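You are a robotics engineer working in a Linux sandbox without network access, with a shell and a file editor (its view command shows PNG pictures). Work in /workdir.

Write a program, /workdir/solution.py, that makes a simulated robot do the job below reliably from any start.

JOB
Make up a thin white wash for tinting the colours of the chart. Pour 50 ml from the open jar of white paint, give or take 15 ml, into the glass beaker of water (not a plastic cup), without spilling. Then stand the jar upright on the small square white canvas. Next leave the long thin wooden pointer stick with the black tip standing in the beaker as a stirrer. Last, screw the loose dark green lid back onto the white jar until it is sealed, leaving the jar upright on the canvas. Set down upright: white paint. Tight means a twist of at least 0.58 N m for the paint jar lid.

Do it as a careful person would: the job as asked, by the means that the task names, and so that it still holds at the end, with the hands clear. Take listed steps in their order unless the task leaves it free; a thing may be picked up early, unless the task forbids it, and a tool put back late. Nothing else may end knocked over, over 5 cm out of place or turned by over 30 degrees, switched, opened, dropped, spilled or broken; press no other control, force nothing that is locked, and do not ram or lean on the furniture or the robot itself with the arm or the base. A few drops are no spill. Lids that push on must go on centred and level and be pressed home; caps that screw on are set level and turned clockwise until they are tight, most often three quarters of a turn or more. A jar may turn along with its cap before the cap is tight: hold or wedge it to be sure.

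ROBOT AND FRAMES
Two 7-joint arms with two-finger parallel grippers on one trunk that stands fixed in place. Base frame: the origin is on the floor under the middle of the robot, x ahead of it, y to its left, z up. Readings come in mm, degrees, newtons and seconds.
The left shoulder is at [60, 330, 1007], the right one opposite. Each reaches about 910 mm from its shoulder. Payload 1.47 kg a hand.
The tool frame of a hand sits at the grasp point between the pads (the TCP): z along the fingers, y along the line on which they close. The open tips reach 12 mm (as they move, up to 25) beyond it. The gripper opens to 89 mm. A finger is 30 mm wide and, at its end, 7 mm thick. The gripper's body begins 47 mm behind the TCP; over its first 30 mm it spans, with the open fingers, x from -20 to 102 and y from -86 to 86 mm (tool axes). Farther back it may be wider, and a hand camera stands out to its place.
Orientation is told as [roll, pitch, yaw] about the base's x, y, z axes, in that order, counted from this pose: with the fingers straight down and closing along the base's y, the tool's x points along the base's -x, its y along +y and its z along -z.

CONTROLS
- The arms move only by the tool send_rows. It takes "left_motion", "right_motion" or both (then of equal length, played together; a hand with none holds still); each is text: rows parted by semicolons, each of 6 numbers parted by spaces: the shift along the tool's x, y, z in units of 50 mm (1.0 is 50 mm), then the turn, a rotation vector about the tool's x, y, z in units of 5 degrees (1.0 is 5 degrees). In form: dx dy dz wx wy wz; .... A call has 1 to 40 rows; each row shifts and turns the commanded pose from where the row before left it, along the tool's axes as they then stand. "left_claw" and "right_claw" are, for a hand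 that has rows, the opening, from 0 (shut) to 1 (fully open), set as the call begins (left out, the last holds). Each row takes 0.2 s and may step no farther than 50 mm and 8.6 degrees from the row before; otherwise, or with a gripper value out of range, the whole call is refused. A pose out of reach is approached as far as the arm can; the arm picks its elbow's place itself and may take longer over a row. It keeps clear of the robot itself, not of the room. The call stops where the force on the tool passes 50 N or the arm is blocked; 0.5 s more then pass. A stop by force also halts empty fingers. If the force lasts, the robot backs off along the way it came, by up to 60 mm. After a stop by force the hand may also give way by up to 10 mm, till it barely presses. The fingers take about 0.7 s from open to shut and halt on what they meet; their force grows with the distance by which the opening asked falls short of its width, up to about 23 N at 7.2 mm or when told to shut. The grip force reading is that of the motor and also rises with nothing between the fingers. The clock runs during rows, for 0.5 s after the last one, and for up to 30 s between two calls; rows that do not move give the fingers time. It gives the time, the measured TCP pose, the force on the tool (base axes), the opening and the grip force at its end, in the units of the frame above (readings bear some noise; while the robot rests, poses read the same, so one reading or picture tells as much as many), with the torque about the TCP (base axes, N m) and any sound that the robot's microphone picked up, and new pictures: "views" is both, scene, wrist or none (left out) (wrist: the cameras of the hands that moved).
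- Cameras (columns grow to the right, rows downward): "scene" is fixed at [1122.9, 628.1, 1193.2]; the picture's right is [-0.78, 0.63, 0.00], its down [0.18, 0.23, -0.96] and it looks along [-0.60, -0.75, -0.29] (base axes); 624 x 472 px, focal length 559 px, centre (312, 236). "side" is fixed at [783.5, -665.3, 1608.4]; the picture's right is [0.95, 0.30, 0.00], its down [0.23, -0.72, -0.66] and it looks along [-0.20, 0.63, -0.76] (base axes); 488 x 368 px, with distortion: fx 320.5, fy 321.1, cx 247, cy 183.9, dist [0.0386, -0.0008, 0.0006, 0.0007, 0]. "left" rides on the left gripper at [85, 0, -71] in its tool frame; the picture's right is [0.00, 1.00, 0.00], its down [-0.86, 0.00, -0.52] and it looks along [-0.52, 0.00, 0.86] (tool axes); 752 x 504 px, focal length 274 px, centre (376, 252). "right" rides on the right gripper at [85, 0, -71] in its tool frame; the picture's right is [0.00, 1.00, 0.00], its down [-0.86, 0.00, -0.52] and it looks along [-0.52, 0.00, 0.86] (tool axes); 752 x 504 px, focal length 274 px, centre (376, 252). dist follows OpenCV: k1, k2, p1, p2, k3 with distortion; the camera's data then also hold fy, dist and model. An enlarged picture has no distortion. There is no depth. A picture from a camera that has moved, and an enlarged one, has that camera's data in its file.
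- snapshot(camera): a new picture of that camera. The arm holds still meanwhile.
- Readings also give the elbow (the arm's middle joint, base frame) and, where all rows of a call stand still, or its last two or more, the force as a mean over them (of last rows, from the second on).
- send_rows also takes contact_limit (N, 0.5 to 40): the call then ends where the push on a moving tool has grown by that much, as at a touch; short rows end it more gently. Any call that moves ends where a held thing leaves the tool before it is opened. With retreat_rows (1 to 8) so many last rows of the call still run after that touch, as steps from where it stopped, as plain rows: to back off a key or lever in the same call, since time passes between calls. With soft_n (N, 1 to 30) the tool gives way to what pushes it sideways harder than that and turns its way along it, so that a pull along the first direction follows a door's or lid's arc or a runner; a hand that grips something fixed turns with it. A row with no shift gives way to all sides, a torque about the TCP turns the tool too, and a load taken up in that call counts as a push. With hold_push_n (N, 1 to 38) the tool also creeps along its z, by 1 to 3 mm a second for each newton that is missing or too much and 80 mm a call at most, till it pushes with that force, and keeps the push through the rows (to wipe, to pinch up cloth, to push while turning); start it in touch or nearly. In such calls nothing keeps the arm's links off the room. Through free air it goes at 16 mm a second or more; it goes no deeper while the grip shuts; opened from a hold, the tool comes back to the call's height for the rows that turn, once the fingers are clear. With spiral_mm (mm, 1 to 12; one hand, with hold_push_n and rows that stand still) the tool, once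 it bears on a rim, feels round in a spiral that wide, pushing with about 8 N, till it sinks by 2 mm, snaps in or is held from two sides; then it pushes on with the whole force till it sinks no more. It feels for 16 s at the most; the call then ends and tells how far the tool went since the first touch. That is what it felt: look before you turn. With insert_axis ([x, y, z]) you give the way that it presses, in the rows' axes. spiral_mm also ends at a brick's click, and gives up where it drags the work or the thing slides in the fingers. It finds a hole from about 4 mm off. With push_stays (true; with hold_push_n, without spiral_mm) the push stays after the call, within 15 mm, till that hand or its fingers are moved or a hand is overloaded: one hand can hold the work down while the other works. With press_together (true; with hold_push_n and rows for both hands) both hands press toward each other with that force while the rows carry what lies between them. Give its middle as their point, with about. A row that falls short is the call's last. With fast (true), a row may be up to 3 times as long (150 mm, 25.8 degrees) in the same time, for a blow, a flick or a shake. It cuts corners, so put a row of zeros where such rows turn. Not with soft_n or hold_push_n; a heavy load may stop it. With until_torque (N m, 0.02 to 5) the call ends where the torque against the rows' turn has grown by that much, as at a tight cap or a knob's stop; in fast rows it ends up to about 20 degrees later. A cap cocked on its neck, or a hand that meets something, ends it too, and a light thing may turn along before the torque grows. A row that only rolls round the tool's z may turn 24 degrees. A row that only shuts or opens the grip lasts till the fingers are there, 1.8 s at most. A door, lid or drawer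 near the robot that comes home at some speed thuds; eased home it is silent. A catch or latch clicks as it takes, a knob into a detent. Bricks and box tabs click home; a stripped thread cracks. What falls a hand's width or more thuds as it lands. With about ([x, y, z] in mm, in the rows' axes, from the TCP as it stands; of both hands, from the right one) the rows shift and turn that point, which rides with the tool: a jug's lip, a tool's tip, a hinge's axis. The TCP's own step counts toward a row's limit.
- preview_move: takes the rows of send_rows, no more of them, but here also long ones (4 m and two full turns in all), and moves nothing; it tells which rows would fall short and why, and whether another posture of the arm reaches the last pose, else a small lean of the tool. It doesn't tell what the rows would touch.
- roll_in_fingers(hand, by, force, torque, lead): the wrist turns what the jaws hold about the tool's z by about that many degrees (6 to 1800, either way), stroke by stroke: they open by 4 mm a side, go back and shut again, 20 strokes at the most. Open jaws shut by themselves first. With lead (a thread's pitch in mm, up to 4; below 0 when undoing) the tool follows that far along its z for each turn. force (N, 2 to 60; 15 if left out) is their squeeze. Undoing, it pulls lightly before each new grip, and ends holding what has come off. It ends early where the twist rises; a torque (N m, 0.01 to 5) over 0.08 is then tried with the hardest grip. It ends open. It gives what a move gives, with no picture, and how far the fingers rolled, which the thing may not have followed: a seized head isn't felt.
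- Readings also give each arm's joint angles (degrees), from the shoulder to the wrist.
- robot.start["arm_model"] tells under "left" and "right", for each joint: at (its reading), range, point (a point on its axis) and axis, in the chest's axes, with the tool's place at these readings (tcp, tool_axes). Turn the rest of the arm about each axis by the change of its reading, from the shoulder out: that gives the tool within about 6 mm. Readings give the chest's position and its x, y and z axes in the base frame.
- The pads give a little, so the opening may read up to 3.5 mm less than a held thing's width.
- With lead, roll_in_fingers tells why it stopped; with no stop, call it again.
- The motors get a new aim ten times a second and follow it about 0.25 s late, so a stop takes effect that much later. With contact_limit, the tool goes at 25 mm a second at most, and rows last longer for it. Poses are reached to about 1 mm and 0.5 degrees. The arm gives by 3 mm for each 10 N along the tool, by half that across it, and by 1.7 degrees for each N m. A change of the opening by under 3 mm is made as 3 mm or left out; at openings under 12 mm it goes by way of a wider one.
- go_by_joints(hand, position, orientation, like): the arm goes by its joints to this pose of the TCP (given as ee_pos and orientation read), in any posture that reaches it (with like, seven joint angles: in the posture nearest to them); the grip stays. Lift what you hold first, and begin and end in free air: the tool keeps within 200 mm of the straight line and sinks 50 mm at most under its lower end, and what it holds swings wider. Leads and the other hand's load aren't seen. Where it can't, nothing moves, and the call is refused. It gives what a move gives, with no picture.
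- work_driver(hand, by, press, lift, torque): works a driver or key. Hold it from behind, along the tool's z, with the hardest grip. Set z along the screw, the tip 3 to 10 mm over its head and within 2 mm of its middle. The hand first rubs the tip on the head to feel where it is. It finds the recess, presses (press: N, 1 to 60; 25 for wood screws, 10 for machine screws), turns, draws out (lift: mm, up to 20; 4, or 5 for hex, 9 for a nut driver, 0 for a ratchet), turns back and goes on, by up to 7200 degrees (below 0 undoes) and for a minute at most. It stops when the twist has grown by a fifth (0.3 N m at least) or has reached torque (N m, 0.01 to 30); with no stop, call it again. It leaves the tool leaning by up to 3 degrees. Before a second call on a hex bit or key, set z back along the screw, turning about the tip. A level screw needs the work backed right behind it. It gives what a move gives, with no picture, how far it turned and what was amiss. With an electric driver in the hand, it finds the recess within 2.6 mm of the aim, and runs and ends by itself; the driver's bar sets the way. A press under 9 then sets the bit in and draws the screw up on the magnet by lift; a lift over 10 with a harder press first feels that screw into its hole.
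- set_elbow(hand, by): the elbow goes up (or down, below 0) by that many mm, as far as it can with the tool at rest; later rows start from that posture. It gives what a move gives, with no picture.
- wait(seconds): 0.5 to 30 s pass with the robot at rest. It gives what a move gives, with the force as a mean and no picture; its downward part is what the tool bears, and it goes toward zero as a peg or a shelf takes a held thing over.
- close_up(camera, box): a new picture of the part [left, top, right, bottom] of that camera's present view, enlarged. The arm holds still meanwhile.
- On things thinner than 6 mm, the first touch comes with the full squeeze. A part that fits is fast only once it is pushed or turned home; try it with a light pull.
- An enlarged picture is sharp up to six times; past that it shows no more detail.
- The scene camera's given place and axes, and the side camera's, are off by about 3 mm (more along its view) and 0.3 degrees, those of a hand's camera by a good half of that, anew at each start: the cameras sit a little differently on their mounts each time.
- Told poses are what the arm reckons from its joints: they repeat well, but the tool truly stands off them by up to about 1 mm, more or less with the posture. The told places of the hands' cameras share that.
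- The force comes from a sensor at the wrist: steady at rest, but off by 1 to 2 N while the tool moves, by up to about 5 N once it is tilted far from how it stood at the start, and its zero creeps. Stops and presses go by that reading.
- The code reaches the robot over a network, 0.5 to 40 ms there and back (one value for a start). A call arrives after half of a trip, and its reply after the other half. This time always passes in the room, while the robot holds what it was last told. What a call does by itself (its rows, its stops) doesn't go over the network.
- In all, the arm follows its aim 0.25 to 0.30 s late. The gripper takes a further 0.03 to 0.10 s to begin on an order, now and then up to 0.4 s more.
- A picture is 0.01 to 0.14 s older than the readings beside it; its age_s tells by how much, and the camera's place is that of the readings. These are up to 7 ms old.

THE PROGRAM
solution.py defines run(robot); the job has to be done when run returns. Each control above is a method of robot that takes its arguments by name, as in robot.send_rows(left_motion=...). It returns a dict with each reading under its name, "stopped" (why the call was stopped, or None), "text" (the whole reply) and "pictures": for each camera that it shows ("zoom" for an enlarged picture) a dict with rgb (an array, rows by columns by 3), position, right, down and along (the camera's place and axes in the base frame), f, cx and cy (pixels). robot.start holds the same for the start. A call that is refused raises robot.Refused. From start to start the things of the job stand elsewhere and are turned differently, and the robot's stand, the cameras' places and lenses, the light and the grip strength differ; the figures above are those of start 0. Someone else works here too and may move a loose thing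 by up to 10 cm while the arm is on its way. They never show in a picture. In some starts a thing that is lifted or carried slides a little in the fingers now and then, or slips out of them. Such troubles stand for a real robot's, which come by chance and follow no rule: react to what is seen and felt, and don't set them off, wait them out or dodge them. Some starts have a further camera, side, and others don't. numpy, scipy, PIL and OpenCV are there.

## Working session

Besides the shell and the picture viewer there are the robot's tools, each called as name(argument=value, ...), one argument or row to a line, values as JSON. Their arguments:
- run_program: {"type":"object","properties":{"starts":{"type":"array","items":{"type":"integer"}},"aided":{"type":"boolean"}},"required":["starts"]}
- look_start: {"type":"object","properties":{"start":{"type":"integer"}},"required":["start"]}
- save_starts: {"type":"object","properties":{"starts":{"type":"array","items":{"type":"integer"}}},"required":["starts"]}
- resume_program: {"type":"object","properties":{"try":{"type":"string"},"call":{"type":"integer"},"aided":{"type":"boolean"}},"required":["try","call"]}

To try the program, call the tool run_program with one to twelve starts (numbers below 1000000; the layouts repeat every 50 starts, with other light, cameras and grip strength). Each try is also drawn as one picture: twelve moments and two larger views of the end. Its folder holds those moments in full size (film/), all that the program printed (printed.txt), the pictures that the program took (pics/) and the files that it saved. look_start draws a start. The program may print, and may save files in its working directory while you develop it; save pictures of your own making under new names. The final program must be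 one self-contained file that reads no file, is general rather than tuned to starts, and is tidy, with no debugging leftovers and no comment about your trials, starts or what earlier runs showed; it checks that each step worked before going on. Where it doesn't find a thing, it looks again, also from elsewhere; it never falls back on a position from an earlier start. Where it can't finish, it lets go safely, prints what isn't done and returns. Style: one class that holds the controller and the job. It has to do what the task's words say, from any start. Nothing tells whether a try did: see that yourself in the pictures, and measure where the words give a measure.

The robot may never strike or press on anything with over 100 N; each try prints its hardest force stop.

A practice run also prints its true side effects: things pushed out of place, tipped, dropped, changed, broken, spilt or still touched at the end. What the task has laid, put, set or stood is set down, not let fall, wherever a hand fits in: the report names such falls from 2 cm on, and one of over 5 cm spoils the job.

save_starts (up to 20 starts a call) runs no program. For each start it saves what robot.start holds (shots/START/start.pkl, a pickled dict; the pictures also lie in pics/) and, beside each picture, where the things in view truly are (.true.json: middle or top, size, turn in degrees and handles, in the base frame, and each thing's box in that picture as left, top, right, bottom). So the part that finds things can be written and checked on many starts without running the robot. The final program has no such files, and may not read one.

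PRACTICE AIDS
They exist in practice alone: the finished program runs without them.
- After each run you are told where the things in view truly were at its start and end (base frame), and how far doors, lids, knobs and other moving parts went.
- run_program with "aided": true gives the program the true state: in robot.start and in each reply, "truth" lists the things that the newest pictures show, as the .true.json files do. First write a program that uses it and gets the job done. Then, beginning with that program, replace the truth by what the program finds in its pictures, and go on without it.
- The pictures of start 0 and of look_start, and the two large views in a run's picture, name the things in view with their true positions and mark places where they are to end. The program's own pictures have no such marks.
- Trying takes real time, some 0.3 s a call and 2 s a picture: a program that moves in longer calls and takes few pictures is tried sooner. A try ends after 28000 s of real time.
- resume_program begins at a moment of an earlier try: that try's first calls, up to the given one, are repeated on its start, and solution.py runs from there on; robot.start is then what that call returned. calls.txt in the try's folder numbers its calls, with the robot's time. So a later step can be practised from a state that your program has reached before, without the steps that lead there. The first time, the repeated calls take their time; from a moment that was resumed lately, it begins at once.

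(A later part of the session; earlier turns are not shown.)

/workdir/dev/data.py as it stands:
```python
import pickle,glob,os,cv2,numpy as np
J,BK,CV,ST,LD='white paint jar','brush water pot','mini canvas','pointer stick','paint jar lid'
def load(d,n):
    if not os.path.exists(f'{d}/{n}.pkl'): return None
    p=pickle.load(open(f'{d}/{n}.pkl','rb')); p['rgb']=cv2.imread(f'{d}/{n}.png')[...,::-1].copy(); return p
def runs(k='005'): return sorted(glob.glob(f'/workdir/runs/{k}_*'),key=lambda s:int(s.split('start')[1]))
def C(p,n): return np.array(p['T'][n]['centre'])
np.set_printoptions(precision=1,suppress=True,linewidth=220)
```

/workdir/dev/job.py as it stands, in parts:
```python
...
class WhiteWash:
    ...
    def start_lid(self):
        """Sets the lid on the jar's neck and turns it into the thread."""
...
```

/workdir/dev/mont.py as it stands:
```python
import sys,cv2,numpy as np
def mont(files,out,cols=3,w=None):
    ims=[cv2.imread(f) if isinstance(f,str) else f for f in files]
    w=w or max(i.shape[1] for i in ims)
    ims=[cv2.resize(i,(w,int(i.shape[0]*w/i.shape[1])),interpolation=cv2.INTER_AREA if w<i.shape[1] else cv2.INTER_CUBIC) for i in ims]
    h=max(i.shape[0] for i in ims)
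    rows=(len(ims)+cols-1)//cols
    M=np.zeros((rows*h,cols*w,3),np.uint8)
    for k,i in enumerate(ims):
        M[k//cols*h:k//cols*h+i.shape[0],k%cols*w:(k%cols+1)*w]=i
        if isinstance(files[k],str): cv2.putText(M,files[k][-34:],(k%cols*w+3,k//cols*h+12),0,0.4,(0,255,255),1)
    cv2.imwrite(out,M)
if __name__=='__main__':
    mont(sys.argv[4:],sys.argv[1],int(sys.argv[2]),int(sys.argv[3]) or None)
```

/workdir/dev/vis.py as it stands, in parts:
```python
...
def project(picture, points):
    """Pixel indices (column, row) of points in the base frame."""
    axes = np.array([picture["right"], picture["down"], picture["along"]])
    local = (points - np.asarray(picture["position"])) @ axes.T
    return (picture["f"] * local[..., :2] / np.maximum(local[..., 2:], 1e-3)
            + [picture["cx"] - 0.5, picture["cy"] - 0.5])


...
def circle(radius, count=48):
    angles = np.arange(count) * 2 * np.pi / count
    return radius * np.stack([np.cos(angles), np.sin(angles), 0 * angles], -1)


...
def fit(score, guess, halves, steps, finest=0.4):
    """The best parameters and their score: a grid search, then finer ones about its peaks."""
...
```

run_program(
  starts=[51,52,53,54,56,58,59,60,63,64],
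)

```text
start 51: the program ran to its end; ended at 293 s after 208 calls; force stops 0; side effects: none; picture: runs/009_start51/film.png
truly, at the start (base frame, mm): white paint jar middle [670.0, -50.0, 824.0], turned -90.0 degrees; brush water pot middle [783.0, 220.0, 809.0], turned -139.0 degrees; mini canvas middle [696.0, -358.0, 768.0], turned 127.0 degrees; pointer stick middle [606.0, 94.0, 765.0], turned 8.0 degrees; paint jar lid middle [540.0, -150.0, 771.0], turned -90.0 degrees; masking tape strip middle [486.0, 25.0, 761.0], turned -90.0 degrees; masking tape strip middle [511.0, 25.0, 761.0], turned -90.0 degrees; masking tape strip middle [536.0, 25.0, 761.0], turned -90.0 degrees; masking tape strip middle [561.0, 25.0, 761.0], turned -90.0 degrees; taped chart of green mixes middle [584.0, 191.0, 761.0], turned -90.0 degrees; masking tape strip middle [586.0, 25.0, 761.0], turned -90.0 degrees; masking tape strip middle [612.0, 25.0, 761.0], turned -90.0 degrees
truly, at the end (base frame, mm): white paint jar middle [680.0, -346.0, 839.0], turned -130.0 degrees; brush water pot middle [783.0, 220.0, 809.0], turned -139.0 degrees; mini canvas middle [678.0, -341.0, 768.0], turned 125.0 degrees; pointer stick middle [823.0, 205.0, 880.0], turned 161.0 degrees; paint jar lid middle [680.0, -346.0, 894.0], turned -88.0 degrees; pencil middle [520.0, -380.0, 764.0], turned -84.0 degrees; eraser middle [565.0, -370.0, 766.0], turned -102.0 degrees; taped chart of green mixes middle [584.0, 191.0, 761.0], turned -90.0 degrees; masking tape strip middle [486.0, 25.0, 761.0], turned -90.0 degrees; masking tape strip middle [511.0, 25.0, 761.0], turned -90.0 degrees; masking tape strip middle [536.0, 25.0, 761.0], turned -90.0 degrees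; masking tape strip middle [561.0, 25.0, 761.0], turned -90.0 degrees; long tape strip middle [654.0, 80.0, 761.0], turned -90.0 degrees; masking tape strip middle [586.0, 25.0, 761.0], turned -90.0 degrees; masking tape strip middle [612.0, 25.0, 761.0], turned -90.0 degrees; masking tape strip middle [637.0, 25.0, 761.0], turned -90.0 degrees
truly, parts that move: ochre tube lid turns from 0 (shut) to 150 (open) degrees: -0 at the start, -0 to -0 on the way, -0 at the end; lemon tube lid turns from 0 (shut) to 150 (open) degrees: -0 at the start, -0 to -0 on the way, -0 at the end; magenta tube lid turns from 0 (shut) to 150 (open) degrees: 0 at the start, 0 to 0 on the way, 0 at the end; paint scale tare button slides from 0 (shut) to 2 (open) mm: -0 at the start, -0 to -0 on the way, -0 at the end
Done: 50 ml poured, the stirrer stands and the jar is sealed.

start 52: the program ran to its end; ended at 249 s after 174 calls; force stops 0; side effects: none; picture: runs/009_start52/film.png
truly, at the start (base frame, mm): white paint jar middle [670.0, 0.0, 824.0], turned -90.0 degrees; brush water pot middle [738.0, 331.0, 809.0], turned 61.0 degrees; mini canvas middle [705.0, -213.0, 768.0], turned 80.0 degrees; pointer stick middle [606.0, 144.0, 765.0], turned 8.0 degrees; masking tape strip middle [486.0, 75.0, 761.0], turned -90.0 degrees; taped chart of green mixes middle [584.0, 241.0, 761.0], turned -90.0 degrees; masking tape strip middle [511.0, 75.0, 761.0], turned -90.0 degrees; masking tape strip middle [536.0, 75.0, 761.0], turned -90.0 degrees; masking tape strip middle [561.0, 75.0, 761.0], turned -90.0 degrees; paint jar lid middle [540.0, -100.0, 771.0], turned -90.0 degrees; masking tape strip middle [586.0, 75.0, 761.0], turned -90.0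 degrees
truly, at the end (base frame, mm): white paint jar middle [709.0, -212.0, 839.0], turned -126.0 degrees; brush water pot middle [738.0, 331.0, 809.0], turned 61.0 degrees; mini canvas middle [705.0, -213.0, 768.0], turned 80.0 degrees; pointer stick middle [782.0, 334.0, 880.0], turned -178.0 degrees; pencil middle [520.0, -330.0, 764.0], turned -84.0 degrees; eraser middle [565.0, -320.0, 766.0], turned -102.0 degrees; paint jar lid middle [709.0, -212.0, 894.0], turned -94.0 degrees; taped chart of green mixes middle [584.0, 241.0, 761.0], turned -90.0 degrees; masking tape strip middle [486.0, 75.0, 761.0], turned -90.0 degrees; masking tape strip middle [511.0, 75.0, 761.0], turned -90.0 degrees; masking tape strip middle [536.0, 75.0, 761.0], turned -90.0 degrees; masking tape strip middle [561.0, 75.0, 761.0], turned -90.0 degrees; masking tape strip middle [586.0, 75.0, 761.0], turned -90.0 degrees; long tape strip middle [654.0, 130.0, 762.0], turned -90.0 degrees; masking tape strip middle [612.0, 75.0, 761.0], turned -90.0 degrees; masking tape strip middle [637.0, 75.0, 761.0], turned -90.0 degrees
truly, parts that move: lemon tube lid turns from 0 (shut) to 150 (open) degrees: -0 at the start, -0 to -0 on the way, -0 at the end; ochre tube lid turns from 0 (shut) to 150 (open) degrees: -0 at the start, -0 to -0 on the way, -0 at the end; magenta tube lid turns from 0 (shut) to 150 (open) degrees: 0 at the start, 0 to 0 on the way, 0 at the end; paint scale tare button slides from 0 (shut) to 2 (open) mm: -0 at the start, -0 to -0 on the way, -0 at the end
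Done: 51 ml poured, the stirrer stands and the jar is sealed.

start 53: the program ran to its end; ended at 259 s after 180 calls; force stops 0; side effects: none; picture: runs/009_start53/film.png
truly, at the start (base frame, mm): white paint jar middle [620.0, -50.0, 824.0], turned -90.0 degrees; brush water pot middle [678.0, 354.0, 809.0], turned 62.0 degrees; mini canvas middle [573.0, -256.0, 768.0], turned 82.0 degrees; pointer stick middle [556.0, 95.0, 765.0], turned 8.0 degrees; paint jar lid middle [490.0, -150.0, 771.0], turned -90.0 degrees; masking tape strip middle [436.0, 25.0, 761.0], turned -90.0 degrees; masking tape strip middle [461.0, 25.0, 761.0], turned -90.0 degrees; masking tape strip middle [486.0, 25.0, 761.0], turned -90.0 degrees; taped chart of green mixes middle [534.0, 191.0, 761.0], turned -90.0 degrees; masking tape strip middle [511.0, 25.0, 761.0], turned -90.0 degrees; masking tape strip middle [536.0, 25.0, 761.0], turned -90.0 degrees; masking tape strip middle [562.0, 25.0, 761.0], turned -90.0 degrees; pencil middle [470.0, -380.0, 764.0], turned -84.0 degrees; long tape strip middle [604.0, 80.0, 761.0], turned -90.0 degrees; masking tape strip middle [587.0, 25.0, 761.0], turned -90.0 degrees
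truly, at the end (base frame, mm): white paint jar middle [574.0, -259.0, 839.0], turned -136.0 degrees; brush water pot middle [678.0, 354.0, 809.0], turned 62.0 degrees; mini canvas middle [573.0, -256.0, 768.0], turned 82.0 degrees; pointer stick middle [722.0, 354.0, 880.0], turned 179.0 degrees; paint jar lid middle [574.0, -259.0, 894.0], turned -89.0 degrees; pencil middle [470.0, -380.0, 764.0], turned -84.0 degrees; eraser middle [515.0, -370.0, 766.0], turned -102.0 degrees; taped chart of green mixes middle [534.0, 191.0, 761.0], turned -90.0 degrees; long tape strip middle [604.0, 80.0, 761.0], turned -90.0 degrees; masking tape strip middle [461.0, 25.0, 761.0], turned -90.0 degrees; masking tape strip middle [486.0, 25.0, 761.0], turned -90.0 degrees; masking tape strip middle [436.0, 25.0, 761.0], turned -90.0 degrees; masking tape strip middle [511.0, 25.0, 761.0], turned -90.0 degrees; masking tape strip middle [536.0, 25.0, 761.0], turned -90.0 degrees; masking tape strip middle [562.0, 25.0, 761.0], turned -90.0 degrees; taped chart of red mixes middle [708.0, 192.0, 761.0], turned -90.0 degrees
truly, parts that move: lemon tube lid turns from 0 (shut) to 150 (open) degrees: -0 at the start, -0 to -0 on the way, -0 at the end; ochre tube lid turns from 0 (shut) to 150 (open) degrees: -0 at the start, -0 to -0 on the way, -0 at the end; magenta tube lid turns from 0 (shut) to 150 (open) degrees: 0 at the start, 0 to 0 on the way, 0 at the end; paint scale tare button slides from 0 (shut) to 2 (open) mm: -0 at the start, -0 to -0 on the way, -0 at the end
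Done: 57 ml poured, the stirrer stands and the jar is sealed.

start 54: the program ran to its end; ended at 277 s after 194 calls; force stops 0; side effects: none; picture: runs/009_start54/film.png
truly, at the start (base frame, mm): white paint jar middle [670.0, -50.0, 824.0], turned -90.0 degrees; brush water pot middle [767.0, 319.0, 809.0], turned -105.0 degrees; mini canvas middle [724.0, -272.0, 768.0], turned -90.0 degrees; pointer stick middle [606.0, 94.0, 765.0], turned 8.0 degrees; paint jar lid middle [540.0, -150.0, 771.0], turned -90.0 degrees; taped chart of green mixes middle [584.0, 191.0, 761.0], turned -90.0 degrees; masking tape strip middle [486.0, 25.0, 761.0], turned -90.0 degrees; masking tape strip middle [511.0, 25.0, 761.0], turned -90.0 degrees; masking tape strip middle [536.0, 25.0, 761.0], turned -90.0 degrees; masking tape strip middle [561.0, 25.0, 761.0], turned -90.0 degrees; masking tape strip middle [586.0, 25.0, 761.0], turned -90.0 degrees; pencil middle [520.0, -380.0, 764.0], turned -84.0 degrees; masking tape strip middle [612.0, 25.0, 761.0], turned -90.0 degrees; long tape strip middle [654.0, 80.0, 761.0], turned -90.0 degrees
truly, at the end (base frame, mm): white paint jar middle [725.0, -276.0, 839.0], turned -128.0 degrees; brush water pot middle [766.0, 319.0, 809.0], turned -105.0 degrees; mini canvas middle [724.0, -272.0, 768.0], turned -90.0 degrees; pointer stick middle [809.0, 319.0, 881.0], turned -179.0 degrees; pencil middle [520.0, -380.0, 764.0], turned -84.0 degrees; paint jar lid middle [725.0, -276.0, 894.0], turned -89.0 degrees; eraser middle [565.0, -370.0, 766.0], turned -102.0 degrees; taped chart of green mixes middle [584.0, 191.0, 761.0], turned -90.0 degrees; masking tape strip middle [486.0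, 25.0, 761.0], turned -90.0 degrees; masking tape strip middle [511.0, 25.0, 761.0], turned -90.0 degrees; masking tape strip middle [536.0, 25.0, 761.0], turned -90.0 degrees; masking tape strip middle [561.0, 25.0, 761.0], turned -90.0 degrees; long tape strip middle [654.0, 80.0, 761.0], turned -90.0 degrees; masking tape strip middle [586.0, 25.0, 761.0], turned -90.0 degrees; masking tape strip middle [612.0, 25.0, 761.0], turned -90.0 degrees; masking tape strip middle [637.0, 25.0, 761.0], turned -90.0 degrees
truly, parts that move: lemon tube lid turns from 0 (shut) to 150 (open) degrees: -0 at the start, -0 to -0 on the way, -0 at the end; ochre tube lid turns from 0 (shut) to 150 (open) degrees: -0 at the start, -0 to -0 on the way, -0 at the end; magenta tube lid turns from 0 (shut) to 150 (open) degrees: 0 at the start, 0 to 0 on the way, 0 at the end; paint scale tare button slides from 0 (shut) to 2 (open) mm: -0 at the start, -0 to -0 on the way, -0 at the end; pouring medium pump slides from 0 (shut) to 13 (open) mm: -0 at the start, -0 to -0 on the way, -0 at the end
Done: 53 ml poured, the stirrer stands and the jar is sealed.

start 56: the program ran to its end; ended at 249 s after 174 calls; force stops 0; side effects: none; picture: runs/009_start56/film.png
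truly, at the start (base frame, mm): white paint jar middle [670.0, 0.0, 824.0], turned -90.0 degrees; brush water pot middle [793.0, 263.0, 809.0], turned -5.0 degrees; mini canvas middle [669.0, -211.0, 768.0], turned -85.0 degrees; pointer stick middle [606.0, 145.0, 765.0], turned 8.0 degrees; masking tape strip middle [486.0, 75.0, 761.0], turned -90.0 degrees; masking tape strip middle [511.0, 75.0, 761.0], turned -90.0 degrees; masking tape strip middle [536.0, 75.0, 761.0], turned -90.0 degrees; taped chart of green mixes middle [584.0, 241.0, 761.0], turned -90.0 degrees; masking tape strip middle [561.0, 75.0, 761.0], turned -90.0 degrees; masking tape strip middle [586.0, 75.0, 761.0], turned -90.0 degrees
truly, at the end (base frame, mm): white paint jar middle [671.0, -211.0, 839.0], turned -155.0 degrees; brush water pot middle [793.0, 263.0, 809.0], turned -5.0 degrees; mini canvas middle [669.0, -211.0, 768.0], turned -85.0 degrees; pointer stick middle [840.0, 255.0, 884.0], turned 172.0 degrees; paint jar lid middle [671.0, -211.0, 894.0], turned -127.0 degrees; pencil middle [520.0, -330.0, 764.0], turned -84.0 degrees; eraser middle [565.0, -320.0, 766.0], turned -102.0 degrees; taped chart of green mixes middle [584.0, 241.0, 761.0], turned -90.0 degrees; masking tape strip middle [486.0, 75.0, 761.0], turned -90.0 degrees; masking tape strip middle [511.0, 75.0, 761.0], turned -90.0 degrees; masking tape strip middle [536.0, 75.0, 761.0], turned -90.0 degrees; masking tape strip middle [561.0, 75.0, 761.0], turned -90.0 degrees; masking tape strip middle [586.0, 75.0, 761.0], turned -90.0 degrees; long tape strip middle [654.0, 130.0, 761.0], turned -90.0 degrees; masking tape strip middle [612.0, 75.0, 761.0], turned -90.0 degrees; masking tape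 strip middle [637.0, 75.0, 761.0], turned -90.0 degrees
truly, parts that move: ochre tube lid turns from 0 (shut) to 150 (open) degrees: -0 at the start, -0 to -0 on the way, -0 at the end; lemon tube lid turns from 0 (shut) to 150 (open) degrees: -0 at the start, -0 to -0 on the way, -0 at the end; magenta tube lid turns from 0 (shut) to 150 (open) degrees: 0 at the start, 0 to 0 on the way, 0 at the end; paint scale tare button slides from 0 (shut) to 2 (open) mm: -0 at the start, -0 to -0 on the way, -0 at the end
Done: 53 ml poured, the stirrer stands and the jar is sealed.

start 58: the program ran to its end; ended at 285 s after 210 calls; force stops 0; side effects: none; picture: runs/009_start58/film.png
truly, at the start (base frame, mm): white paint jar middle [620.0, 0.0, 824.0], turned -90.0 degrees; brush water pot middle [682.0, 362.0, 809.0], turned -147.0 degrees; mini canvas middle [620.0, -252.0, 768.0], turned 15.0 degrees; pointer stick middle [556.0, 145.0, 765.0], turned 8.0 degrees; masking tape strip middle [436.0, 75.0, 761.0], turned -90.0 degrees; masking tape strip middle [461.0, 75.0, 761.0], turned -90.0 degrees; paint jar lid middle [490.0, -100.0, 771.0], turned -90.0 degrees; masking tape strip middle [486.0, 75.0, 761.0], turned -90.0 degrees; masking tape strip middle [511.0, 75.0, 761.0], turned -90.0 degrees; taped chart of green mixes middle [534.0, 241.0, 761.0], turned -90.0 degrees; masking tape strip middle [536.0, 75.0, 761.0], turned -90.0 degrees
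truly, at the end (base frame, mm): white paint jar middle [626.0, -255.0, 839.0], turned -132.0 degrees; brush water pot middle [682.0, 362.0, 809.0], turned -147.0 degrees; mini canvas middle [620.0, -252.0, 768.0], turned 15.0 degrees; pointer stick middle [721.0, 381.0, 880.0], turned -162.0 degrees; paint jar lid middle [626.0, -255.0, 894.0], turned -78.0 degrees; pencil middle [470.0, -330.0, 764.0], turned -84.0 degrees; eraser middle [515.0, -320.0, 766.0], turned -102.0 degrees; taped chart of green mixes middle [534.0, 241.0, 761.0], turned -90.0 degrees; masking tape strip middle [461.0, 75.0, 761.0], turned -90.0 degrees; masking tape strip middle [486.0, 75.0, 761.0], turned -90.0 degrees; masking tape strip middle [436.0, 75.0, 761.0], turned -90.0 degrees; long tape strip middle [604.0, 130.0, 761.0], turned -90.0 degrees; masking tape strip middle [511.0, 75.0, 761.0], turned -90.0 degrees; masking tape strip middle [536.0, 75.0, 761.0], turned -90.0 degrees; masking tape strip middle [562.0, 75.0, 761.0], turned -90.0 degrees; masking tape strip middle [587.0, 75.0, 761.0], turned -90.0 degrees
truly, parts that move: paint scale tare button slides from 0 (shut) to 2 (open) mm: -0 at the start, -0 to -0 on the way, -0 at the end; lemon tube lid turns from 0 (shut) to 150 (open) degrees: -0 at the start, -0 to -0 on the way, -0 at the end; ochre tube lid turns from 0 (shut) to 150 (open) degrees: -0 at the start, -0 to -0 on the way, -0 at the end; magenta tube lid turns from 0 (shut) to 150 (open) degrees: 0 at the start, 0 to 0 on the way, 0 at the end
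pour_paint: the jar is not where it should be
close_jar: stopped in row 9 (right hand): the held thing left the tool; the commanded pose is now the measured one
Done: 57 ml poured, the stirrer stands and the jar is sealed.

start 59: the program ran to its end; ended at 275 s after 190 calls; force stops 0; side effects: none; picture: runs/009_start59/film.png
truly, at the start (base frame, mm): white paint jar middle [670.0, -50.0, 824.0], turned -90.0 degrees; brush water pot middle [738.0, 325.0, 809.0], turned -171.0 degrees; mini canvas middle [718.0, -326.0, 768.0], turned 35.0 degrees; pointer stick middle [606.0, 94.0, 765.0], turned 8.0 degrees; paint jar lid middle [540.0, -150.0, 771.0], turned -90.0 degrees; masking tape strip middle [486.0, 25.0, 761.0], turned -90.0 degrees; masking tape strip middle [511.0, 25.0, 761.0], turned -90.0 degrees; masking tape strip middle [536.0, 25.0, 761.0], turned -90.0 degrees; masking tape strip middle [561.0, 25.0, 761.0], turned -90.0 degrees; masking tape strip middle [586.0, 25.0, 761.0], turned -90.0 degrees; taped chart of green mixes middle [584.0, 191.0, 761.0], turned -90.0 degrees
truly, at the end (base frame, mm): white paint jar middle [712.0, -321.0, 839.0], turned -129.0 degrees; brush water pot middle [738.0, 325.0, 809.0], turned -171.0 degrees; mini canvas middle [718.0, -326.0, 768.0], turned 35.0 degrees; pointer stick middle [782.0, 332.0, 878.0], turned -172.0 degrees; paint jar lid middle [712.0, -321.0, 894.0], turned -92.0 degrees; pencil middle [520.0, -380.0, 764.0], turned -84.0 degrees; eraser middle [565.0, -370.0, 766.0], turned -102.0 degrees; taped chart of green mixes middle [584.0, 191.0, 761.0], turned -90.0 degrees; masking tape strip middle [486.0, 25.0, 761.0], turned -90.0 degrees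; masking tape strip middle [511.0, 25.0, 761.0], turned -90.0 degrees; masking tape strip middle [536.0, 25.0, 761.0], turned -90.0 degrees; masking tape strip middle [561.0, 25.0, 761.0], turned -90.0 degrees; long tape strip middle [654.0, 80.0, 761.0], turned -90.0 degrees; masking tape strip middle [586.0, 25.0, 761.0], turned -90.0 degrees; masking tape strip middle [612.0, 25.0, 761.0], turned -90.0 degrees; masking tape strip middle [637.0, 25.0, 761.0], turned -90.0 degrees
truly, parts that move: lemon tube lid turns from 0 (shut) to 150 (open) degrees: -0 at the start, -0 to -0 on the way, -0 at the end; ochre tube lid turns from 0 (shut) to 150 (open) degrees: -0 at the start, -0 to -0 on the way, -0 at the end; magenta tube lid turns from 0 (shut) to 150 (open) degrees: 0 at the start, 0 to 0 on the way, 0 at the end; paint scale tare button slides from 0 (shut) to 2 (open) mm: -0 at the start, -0 to -0 on the way, -0 at the end
Done: 50 ml poured, the stirrer stands and the jar is sealed.

start 60: the program ran to its end; ended at 449 s after 282 calls; force stops 0; side effects: none; picture: runs/009_start60/film.png
truly, at the start (base frame, mm): white paint jar middle [670.0, -50.0, 824.0], turned -90.0 degrees; brush water pot middle [758.0, 227.0, 809.0], turned 30.0 degrees; mini canvas middle [686.0, -205.0, 768.0], turned 12.0 degrees; pointer stick middle [606.0, 94.0, 765.0], turned 8.0 degrees; masking tape strip middle [486.0, 25.0, 761.0], turned -90.0 degrees; masking tape strip middle [511.0, 25.0, 761.0], turned -90.0 degrees; masking tape strip middle [536.0, 25.0, 761.0], turned -90.0 degrees; taped chart of green mixes middle [584.0, 191.0, 761.0], turned -90.0 degrees; paint jar lid middle [540.0, -150.0, 771.0], turned -90.0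 degrees; masking tape strip middle [561.0, 25.0, 761.0], turned -90.0 degrees; masking tape strip middle [586.0, 25.0, 761.0], turned -90.0 degrees; masking tape strip middle [612.0, 25.0, 761.0], turned -90.0 degrees
truly, at the end (base frame, mm): white paint jar middle [690.0, -210.0, 839.0], turned -125.0 degrees; brush water pot middle [757.0, 227.0, 809.0], turned 30.0 degrees; mini canvas middle [686.0, -205.0, 768.0], turned 12.0 degrees; pointer stick middle [806.0, 227.0, 883.0], turned 179.0 degrees; paint jar lid middle [690.0, -210.0, 894.0], turned -103.0 degrees; pencil middle [520.0, -380.0, 764.0], turned -84.0 degrees; eraser middle [565.0, -370.0, 766.0], turned -102.0 degrees; taped chart of green mixes middle [584.0, 191.0, 761.0], turned -90.0 degrees; masking tape strip middle [486.0, 25.0, 761.0], turned -90.0 degrees; masking tape strip middle [511.0, 25.0, 761.0], turned -90.0 degrees; masking tape strip middle [536.0, 25.0, 761.0], turned -90.0 degrees; masking tape strip middle [561.0, 25.0, 761.0], turned -90.0 degrees; long tape strip middle [654.0, 80.0, 761.0], turned -90.0 degrees; masking tape strip middle [586.0, 25.0, 761.0], turned -90.0 degrees; masking tape strip middle [612.0, 25.0, 761.0], turned -90.0 degrees; masking tape strip middle [637.0, 25.0, 761.0], turned -90.0 degrees
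truly, parts that move: ochre tube lid turns from 0 (shut) to 150 (open) degrees: -0 at the start, -0 to -0 on the way, -0 at the end; lemon tube lid turns from 0 (shut) to 150 (open) degrees: -0 at the start, -0 to -0 on the way, -0 at the end; magenta tube lid turns from 0 (shut) to 150 (open) degrees: 0 at the start, 0 to 0 on the way, 0 at the end; paint scale tare button slides from 0 (shut) to 2 (open) mm: -0 at the start, -0 to -0 on the way, -0 at the end
close_jar: the lid did not go onto the neck
close_jar: the lid did not go onto the neck
close_jar: the lid did not go onto the neck
Done: 58 ml poured, the stirrer stands and the jar is sealed.

start 63: the program ran to its end; ended at 297 s after 206 calls; force stops 0; side effects: none; picture: runs/009_start63/film.png
truly, at the start (base frame, mm): white paint jar middle [670.0, -100.0, 824.0], turned -90.0 degrees; brush water pot middle [772.0, 138.0, 809.0], turned -146.0 degrees; mini canvas middle [741.0, -391.0, 768.0], turned -87.0 degrees; pointer stick middle [606.0, 44.0, 765.0], turned 8.0 degrees; paint jar lid middle [540.0, -200.0, 771.0], turned -90.0 degrees; masking tape strip middle [486.0, -25.0, 761.0], turned -90.0 degrees; masking tape strip middle [511.0, -25.0, 761.0], turned -90.0 degrees; masking tape strip middle [536.0, -25.0, 761.0], turned -90.0 degrees; masking tape strip middle [561.0, -25.0, 761.0], turned -90.0 degrees
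truly, at the end (base frame, mm): white paint jar middle [698.0, -350.0, 839.0], turned -145.0 degrees; brush water pot middle [772.0, 138.0, 809.0], turned -146.0 degrees; mini canvas middle [716.0, -366.0, 768.0], turned -88.0 degrees; pointer stick middle [814.0, 140.0, 880.0], turned -177.0 degrees; paint jar lid middle [698.0, -350.0, 894.0], turned -101.0 degrees; pencil middle [520.0, -430.0, 764.0], turned -84.0 degrees; eraser middle [565.0, -420.0, 766.0], turned -102.0 degrees; taped chart of green mixes middle [584.0, 141.0, 761.0], turned -90.0 degrees; masking tape strip middle [486.0, -25.0, 761.0], turned -90.0 degrees; masking tape strip middle [511.0, -25.0, 761.0], turned -90.0 degrees; masking tape strip middle [536.0, -25.0, 761.0], turned -90.0 degrees; long tape strip middle [654.0, 30.0, 761.0], turned -90.0 degrees; masking tape strip middle [561.0, -25.0, 761.0], turned -90.0 degrees; masking tape strip middle [586.0, -25.0, 761.0], turned -90.0 degrees; masking tape strip middle [612.0, -25.0, 761.0], turned -90.0 degrees; taped chart of red mixes middle [758.0, 142.0, 761.0], turned -90.0 degrees
truly, parts that move: ochre tube lid turns from 0 (shut) to 150 (open) degrees: -0 at the start, -0 to -0 on the way, -0 at the end; magenta tube lid turns from 0 (shut) to 150 (open) degrees: 0 at the start, 0 to 0 on the way, 0 at the end; lemon tube lid turns from 0 (shut) to 150 (open) degrees: -0 at the start, -0 to -0 on the way, -0 at the end; paint scale tare button slides from 0 (shut) to 2 (open) mm: -0 at the start, -0 to -0 on the way, -0 at the end
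Done: 50 ml poured, the stirrer stands and the jar is sealed.

start 64: the program ran to its end; ended at 349 s after 234 calls; force stops 0; side effects: none; picture: runs/009_start64/film.png
truly, at the start (base frame, mm): white paint jar middle [670.0, 0.0, 824.0], turned -90.0 degrees; brush water pot middle [780.0, 278.0, 809.0], turned -152.0 degrees; mini canvas middle [715.0, -286.0, 768.0], turned 148.0 degrees; pointer stick middle [606.0, 145.0, 765.0], turned 8.0 degrees; paint jar lid middle [540.0, -100.0, 771.0], turned -90.0 degrees; masking tape strip middle [486.0, 75.0, 761.0], turned -90.0 degrees; masking tape strip middle [511.0, 75.0, 761.0], turned -90.0 degrees; masking tape strip middle [536.0, 75.0, 761.0], turned -90.0 degrees; pencil middle [520.0, -330.0, 764.0], turned -84.0 degrees; masking tape strip middle [561.0, 75.0, 761.0], turned -90.0 degrees; eraser middle [565.0, -320.0, 766.0], turned -102.0 degrees; masking tape strip middle [586.0, 75.0, 761.0], turned -90.0 degrees; taped chart of green mixes middle [584.0, 241.0, 761.0], turned -90.0 degrees
truly, at the end (base frame, mm): white paint jar middle [715.0, -289.0, 839.0], turned -128.0 degrees; brush water pot middle [780.0, 278.0, 809.0], turned -152.0 degrees; mini canvas middle [715.0, -286.0, 768.0], turned 148.0 degrees; pointer stick middle [821.0, 288.0, 880.0], turned -172.0 degrees; paint jar lid middle [715.0, -289.0, 894.0], turned -127.0 degrees; pencil middle [520.0, -330.0, 764.0], turned -84.0 degrees; eraser middle [565.0, -320.0, 766.0], turned -102.0 degrees; taped chart of green mixes middle [583.0, 241.0, 761.0], turned -90.0 degrees; masking tape strip middle [486.0, 75.0, 761.0], turned -90.0 degrees; masking tape strip middle [511.0, 75.0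, 761.0], turned -90.0 degrees; masking tape strip middle [536.0, 75.0, 761.0], turned -90.0 degrees; masking tape strip middle [561.0, 75.0, 761.0], turned -90.0 degrees; masking tape strip middle [586.0, 75.0, 761.0], turned -90.0 degrees; long tape strip middle [654.0, 130.0, 761.0], turned -90.0 degrees; masking tape strip middle [611.0, 75.0, 761.0], turned -90.0 degrees; masking tape strip middle [637.0, 75.0, 761.0], turned -90.0 degrees
truly, parts that move: ochre tube lid turns from 0 (shut) to 150 (open) degrees: -0 at the start, -0 to -0 on the way, -0 at the end; lemon tube lid turns from 0 (shut) to 150 (open) degrees: -0 at the start, -0 to -0 on the way, -0 at the end; magenta tube lid turns from 0 (shut) to 150 (open) degrees: 0 at the start, 0 to 0 on the way, 0 at the end; paint scale tare button slides from 0 (shut) to 2 (open) mm: -0 at the start, -0 to -0 on the way, -0 at the end; pouring medium pump slides from 0 (shut) to 13 (open) mm: -0 at the start, -0 to -0 on the way, -0 at the end
stand_jar: the canvas is not where it should be
close_jar: stopped in row 7 (right hand): the held thing left the tool; the commanded pose is now the measured one
Done: 51 ml poured, the stirrer stands and the jar is sealed.
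```

```bash
cd /workdir && cat > dev/sm.py <<'E'
import sys,re,glob,numpy as np
for d in sorted(glob.glob(f'/workdir/runs/{sys.argv[1]}_*'),key=lambda s:int(s.split('start')[1])):
    L=open(d+'/log.txt').read(); o=[]
    for n in 'jar beaker canvas stick lid'.split():
        v=sorted(float(x) for x in re.findall(r'SEE find_%s .*, (-?[0-9.]+)\) [0-9.]+s'%n,L)); o.append(n[:3]+' '+' '.join('%.2f'%x for x in v[:3]).replace('0.','.'))
    f=lambda p:' '.join(re.findall(p,L))
    hm=[float(x) for x in re.findall(r'fit_held_mouth .*, ([0-9.]+)\) ',L)]
    print(d.split('start')[1],' | '.join(o),'| held',min(hm or [0]),'cs',f(r'canvas_support .*-> ([0-9.]+)'),'stir',f(r'stirrer_support .*-> ([0-9.]+)'))
    lv=[float(x) for x in re.findall(r'read_level .*-> ([0-9.]+)',L)]
    if lv: print('   level',lv[0],[round((x-lv[0])*3.39) for x in lv[1:]])
    print('   fits',f(r'fit (?:lid|mouth)_support (.*)').replace(', ',','),'z',f(r'lower<start_lid.* R \[.*?, .*?, (.*?)\]'))
    print('   torque',' '.join(re.findall(r'twist<tighten.*, (-?[0-9.]+)\] w',L)).replace('0.','.'),'|',f(r'END (.*)'))
E
python3 dev/sm.py 009
```

```text
51 jar .71 .74 .74 | bea .43 .45 .47 | can .63 .75 .75 | sti .85 .85 .96 | lid .15 .61 .64 | held 0.49 cs 0.63 stir 0.26 1.0
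   level 39.5 [0, 0, 1, 0, 0, 0, 11, 15, 26, 38, 49, 50]
   fits [-1.5,1.2,2.2] 0.58 [-1.0,-0.8,0.0] 0.56 z 909.6
   torque -.39 .3 .48 .54 .62 .72 .85 .86 .27 | real 1507.27 turn 265.33
52 jar .64 .76 .81 | bea .43 .43 .43 | can .70 .71 .72 | sti .85 .96 .96 | lid .04 .54 .59 | held 0.53 cs 0.66 stir 0.21 1.0
   level 41.25 [1, 1, 1, 1, 1, 7, 10, 19, 31, 43, 51, 51]
   fits [-1.8,2.8,3.8] 0.58 [-2.0,2.8,1.2] 0.52 z 909.6
   torque -.43 .27 .43 .59 .64 .73 .81 .89 .22 | real 1581.12 turn 263.05
53 jar .71 .71 .81 | bea .45 .46 .47 | can .78 .80 .80 | sti .72 .72 .73 | lid .06 .32 .32 | held 0.52 cs 0.78 stir 0.24 1.0
   level 41.0 [0, 0, 0, 3, 7, 16, 31, 42, 52, 57]
   fits [1.8,0.8,3.8] 0.48 [0.2,0.8,1.5] 0.58 z 909.1
   torque -.28 .2 .53 .61 .72 .78 .88 .42 | real 2370.64 turn 263.72
54 jar .72 .73 .74 | bea .42 .44 .45 | can .70 .72 .72 | sti .85 .85 .95 | lid .12 .57 .63 | held 0.53 cs 0.68 stir 0.26 1.0
   level 40.5 [1, 1, 1, 1, 1, 1, 8, 12, 21, 34, 48, 53]
   fits [0.8,-1.8,3.2] 0.56 [2.0,1.0,-0.2] 0.6 z 909.0
   torque -.35 .15 .49 .56 .53 .66 .78 .95 .23 | real 1974.26 turn 260.57
56 jar .65 .76 .81 | bea .44 .45 .45 | can .72 .77 .79 | sti .86 .96 .97 | lid .08 .57 .58 | held 0.49 cs 0.71 stir 0.43 1.0
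   level 40.0 [0, 0, 0, 0, 1, 8, 13, 23, 36, 47, 53]
   fits [-4.2,2.2,3.5] 0.45 [-2.2,-2.8,1.0] 0.63 z 910.0
   torque -.36 .15 .35 .55 .42 .53 .65 .76 .74 .82 .84 .5 | real 1533.57 turn 291.64
58 jar .00 .23 .64 | bea .40 .40 .41 | can .67 .72 .74 | sti .71 .72 .96 | lid .02 .02 .42 | held 0.42 cs 0.68 stir 0.24 1.0
   level 41.0 [1, 1, 1, 1, 1, 1, 4, 10, 16, 29, 42, 50, 57]
   fits [0.0,2.2,5.5] 0.52 [1.0,3.8,2.5] 0.55 z 909.2
   torque -.39 .29 .43 .46 .7 .6 .79 .83 .47 | real 1707.78 turn 264.56
59 jar .72 .73 .73 | bea .45 .45 .47 | can .62 .69 .71 | sti .86 .92 .95 | lid .03 .54 .54 | held 0.52 cs 0.52 stir 0.41 1.0
   level 41.0 [1, 2, 1, 1, 1, 7, 9, 19, 34, 47, 50]
   fits [0.0,-0.5,1.2] 0.54 [-1.0,-2.0,-2.8] 0.63 z 908.4
   torque -.38 .27 .46 .48 .66 .8 .87 .31 | real 1602.9 turn 262.19
60 jar .70 .71 .72 | bea .40 .42 .43 | can .70 .71 .72 | sti .85 .95 .95 | lid .17 .17 .18 | held 0.47 cs 0.73 stir 0.16 1.0
   level 37.5 [-1, -1, -1, -1, -1, -1, -1, -1, 14, 19, 36, 38, 53, 58]
   fits [0.0,2.2,6.2] 0.53 [0.8,1.5,1.0] 0.57 [0.0,1.8,6.0] 0.51 [1.2,1.8,1.2] 0.56 [0.2,1.5,3.5] 0.49 [1.2,1.5,1.5] 0.57 [-0.2,1.2,5.8] 0.5 [0.5,1.2,1.2] 0.57 z 923.5 923.5 934.4 909.2
   torque -.43 .24 .45 .56 .59 .73 .75 .76 .8 .25 | real 1974.44 turn 266.29
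63 jar .76 .76 .77 | bea .40 .43 .43 | can .65 .79 .79 | sti .85 .96 .96 | lid .02 .60 .63 | held 0.47 cs 0.54 stir 0.35 1.0
   level 38.25 [-1, 0, 0, 0, 0, 15, 16, 24, 36, 49, 50]
   fits [-0.8,-3.0,3.2] 0.59 [2.0,-3.2,1.5] 0.61 z 909.3
   torque -.09 .33 .44 .55 .63 .72 .74 .89 .98 .45 | real 3186.01 turn 274.2
64 jar .72 .73 .73 | bea .50 .50 .51 | can .49 .64 .73 | sti .85 .96 .96 | lid .05 .06 .54 | held 0.5 cs 0.57 stir 0.35 1.0
   level 40.0 [1, 1, 1, 8, 8, 16, 25, 40, 48, 51]
   fits [1.8,0.2,4.2] 0.54 [4.5,2.5,0.8] 0.59 z 904.8
   torque -.44 .19 .48 .53 .62 .76 .82 .18 | real 1552.85 turn 260.82
```

```bash
cd /workdir && grep -n -B6 "TROUBLE" runs/009_start60/log.txt | sed -E 's/, /,/g' | cut -c1-170; grep -A5 "fit lid_supp" runs/009_start60/log.txt | tail -6| sed -E 's/, /,/g' | cut -c1-170; echo; grep -E "find_canvas|TROUBLE" runs/009_start64/log.txt | cut -c1-150; grep -E "find_jar|TROUBLE" runs/009_start58/log.txt | head -9| cut -c1-150
```

```text
164-142 183.9   SEE fit lid_support [0.0,2.2,6.2] 0.53
165-142 183.9   SEE fit mouth_support [0.8,1.5,1.0] 0.57
166-143 185.9 move<carry<start_lid R [688.9,-209.9,949.8] h88/d90 j [6,36,8,70,-4,75,-75] F [-0.2,-0.4,-0.4] [0.05,-0.02,0.0] w 68.8
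167-144 186.7 move<carry<start_lid R [688.7,-210.4,933.4] h88/d90 j [6,36,8,72,-5,72,-75] F [-0.6,-0.4,0.5] [0.05,-0.09,0.0] w 68.8
168-145 188.6 lower<start_lid<close_jar R [689.0,-209.8,923.5] h88/d90 j [6,37,8,73,-5,71,-75] F [-0.1,-0.2,-0.3] [0.03,-0.01,0.0] w 68.8
169-145 188.6   TEXT ["stopped in row 7 (right hand): the force on the tool changed by as much as was asked; the commanded pose now lies on the row's line,as far along as
170:145 188.6 TROUBLE RuntimeError('the lid did not go onto the neck') 3
--
204-176 251.6   SEE fit lid_support [0.0,1.8,6.0] 0.51
205-176 251.6   SEE fit mouth_support [1.2,1.8,1.2] 0.56
206-177 253.5 move<carry<start_lid R [687.7,-209.6,950.3] h89/d90 j [4,36,10,70,-6,75,-75] F [0.3,-0.4,-0.3] [0.07,0.05,0.0] w 68.1
207-178 254.3 move<carry<start_lid R [688.4,-210.0,933.5] h89/d90 j [6,36,7,72,-4,72,-76] F [0.2,-0.4,0.0] [0.05,0.05,0.01] w 68.1
208-179 256.2 lower<start_lid<close_jar R [688.5,-209.4,923.5] h89/d90 j [6,36,7,74,-4,70,-76] F [0.0,-0.4,-0.1] [0.07,0.01,-0.01] w 68.1
209-179 256.2   TEXT ["stopped in row 7 (right hand): the force on the tool changed by as much as was asked; the commanded pose now lies on the row's line,as far along as
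210:179 256.2 TROUBLE RuntimeError('the lid did not go onto the neck') 3
--
244-210 318.7   SEE fit lid_support [0.2,1.5,3.5] 0.49
245-210 318.7   SEE fit mouth_support [1.2,1.5,1.5] 0.57
246-211 320.7 move<carry<start_lid R [687.0,-209.1,952.8] h88/d90 j [6,35,8,70,-4,75,-75] F [0.3,-0.1,0.3] [0.03,0.05,0.0] w 68.1
247-212 321.5 move<carry<start_lid R [687.7,-209.5,934.6] h88/d90 j [6,36,8,72,-4,72,-75] F [-0.3,0.3,4.2] [0.1,-0.14,0.0] w 68.1
248-213 322.8 lower<start_lid<close_jar R [688.0,-209.1,934.4] h88/d90 j [6,36,8,73,-4,71,-75] F [-0.2,-0.2,1.2] [0.01,-0.05,-0.01] w 68.1
249-213 322.8   TEXT ["stopped in row 4 (right hand): the force on the tool changed by as much as was asked; the commanded pose now lies on the row's line,as far along as
250:213 322.8 TROUBLE RuntimeError('the lid did not go onto the neck') 3
244 385.5   SEE fit lid_support [-0.2,1.2,5.8] 0.5
244 385.5   SEE fit mouth_support [0.5,1.2,1.2] 0.57
245 387.4 move<carry<start_lid R [688.8,-209.0,950.2] h89/d90 j [4,36,10,70,-6,75,-75] F [-0.4,0.1,0.0] [-0.02,-0.07,0.02] w 67.7
246 388.3 move<carry<start_lid R [688.5,-209.3,933.1] h89/d90 j [6,36,7,72,-4,72,-76] F [-0.8,0.2,-0.2] [-0.02,-0.11,0.0] w 67.7
247 391.0 lower<start_lid<close_jar R [688.0,-209.2,909.2] h89/d90 j [6,37,7,75,-4,68,-75] F [-0.4,0.0,-0.1] [0.01,-0.08,0.0] w 67.7
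247 391.0   TEXT ["stopped in row 11 (right hand): the force on the tool changed by as much as was asked; the commanded pose now lies on the row's line,as far along as "]

66 69.6   SEE find_canvas ('#66', [640.0, -190.0, 776.0], 200) -> ([712.8, -289.0, 776.0], -32.0, 0.74) 0.1s
67 69.6   SEE find_canvas ('#67', [712.8, -289.0, 776.0], 70) -> ([712.0, -289.0, 776.0], -32.0, 0.73) 0.1s
91 115.2   SEE find_canvas ('#91', [712.0, -289.0, 776.0], 24) -> ([715.8, -287.5, 776.0], -32.0, 0.49) 0.1s
91 115.2 TROUBLE RuntimeError('the canvas is not where it should be') 3
100 136.3   SEE find_canvas ('#100', [640.0, -190.0, 776.0], 200) -> ([712.8, -289.0, 776.0], -32.0, 0.75) 0.1s
101 136.3   SEE find_canvas ('#101', [712.8, -289.0, 776.0], 70) -> ([712.8, -289.0, 776.0], -32.0, 0.74) 0.1s
118 159.0   SEE find_canvas ('#118', [712.8, -289.0, 776.0], 24) -> ([715.8, -287.5, 776.0], -32.0, 0.64) 0.1s
176 255.5 TROUBLE RuntimeError('stopped in row 7 (right hand): the held thing left the tool; the commanded pose is now the measured one') 7
7 9.0   SEE find_jar ('#7', [640.0, -190.0, 760.5], 200) -> ([714.5, -151.8, 760.5], 21.0, 0.68) 0.6s
8 9.0   SEE find_jar ('#8', [714.5, -151.8, 760.5], 70) -> ([713.5, -152.8, 760.5], 12.0, 0.64) 0.3s
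10 13.2   SEE find_jar ('#10', [713.5, -152.8, 760.5], 24) -> ([682.0, -184.2, 760.5], 66.0, 0.0) 0.3s
10 13.2 TROUBLE RuntimeError('the jar is not where it should be') 4
18 20.3   SEE find_jar ('#18', [640.0, -190.0, 760.5], 200) -> ([615.8, -10.2, 760.5], 48.0, 0.23) 0.4s
19 20.3   SEE find_jar ('#19', [615.8, -10.2, 760.5], 70) -> ([618.8, -2.8, 760.5], 87.0, 0.73) 0.3s
21 24.2   SEE find_jar ('#21', [618.8, -2.8, 760.5], 24) -> ([618.5, -0.5, 760.5], 87.0, 0.84) 0.4s
23 26.2   SEE find_jar ('#23', [618.5, -0.5, 760.5], 24) -> ([618.2, -0.2, 760.5], 81.0, 0.82) 0.4s
101 110.2   SEE find_jar ('#101', [621.2, -252.2, 776.0], 24) -> ([624.8, -255.8, 776.0], 57.0, 0.9) 0.3s
```

```bash
cd /workdir && cat > /tmp/b.py <<'E'
import sys; sys.path[:0]=['dev','.']
from data import *; from solution import *
out=[]
for n in (142,210,244):
    p=load('runs/009_start60','im%03d'%n); place,axes=p['pose']
    lid,s=fit(partial(lid_support,p),place-5*Z,(10,6,10),(2,2,2),.25); m,s2=fit(partial(mouth_support,p),np.array([688,-209,902.5]),(16,16,8),(2,2,2),.25)
    print(place,axes.T@(lid-place),m)
    im=cv2.resize(((p['rgb']/255.)**.6*255).astype(np.uint8)[...,::-1],None,fx=2.5,fy=2.5,interpolation=cv2.INTER_CUBIC)
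    for pts in (lid+circle(33.65),lid+circle(34.35)-21*Z,m+circle(30.2)):
        for u in (project(p,pts)+.5)*2.5: cv2.circle(im,tuple(u.astype(int)),1,(0,0,255),-1)
    out.append(im[100:1100,640:1240])
cv2.imwrite('v/a.png',np.hstack(out))
E
python3 /tmp/b.py; python3 dev/mont.py v/b.png 3 620 runs/009_start58/im{007,008,018}.png runs/009_start64/im{091,118}.png runs/009_start58/im019.png
```

```text
[ 686.3 -271.4  949.5] [ 2.3 -0.1 -1.2] [ 688.2 -208.   903.5]
[ 685.3 -271.8  949.5] [1.5 0.2 1.5] [ 688.5 -208.   904. ]
[ 686.5 -271.4  950.2] [ 1.2 -0.3 -0.7] [ 688.  -208.   903.8]
```

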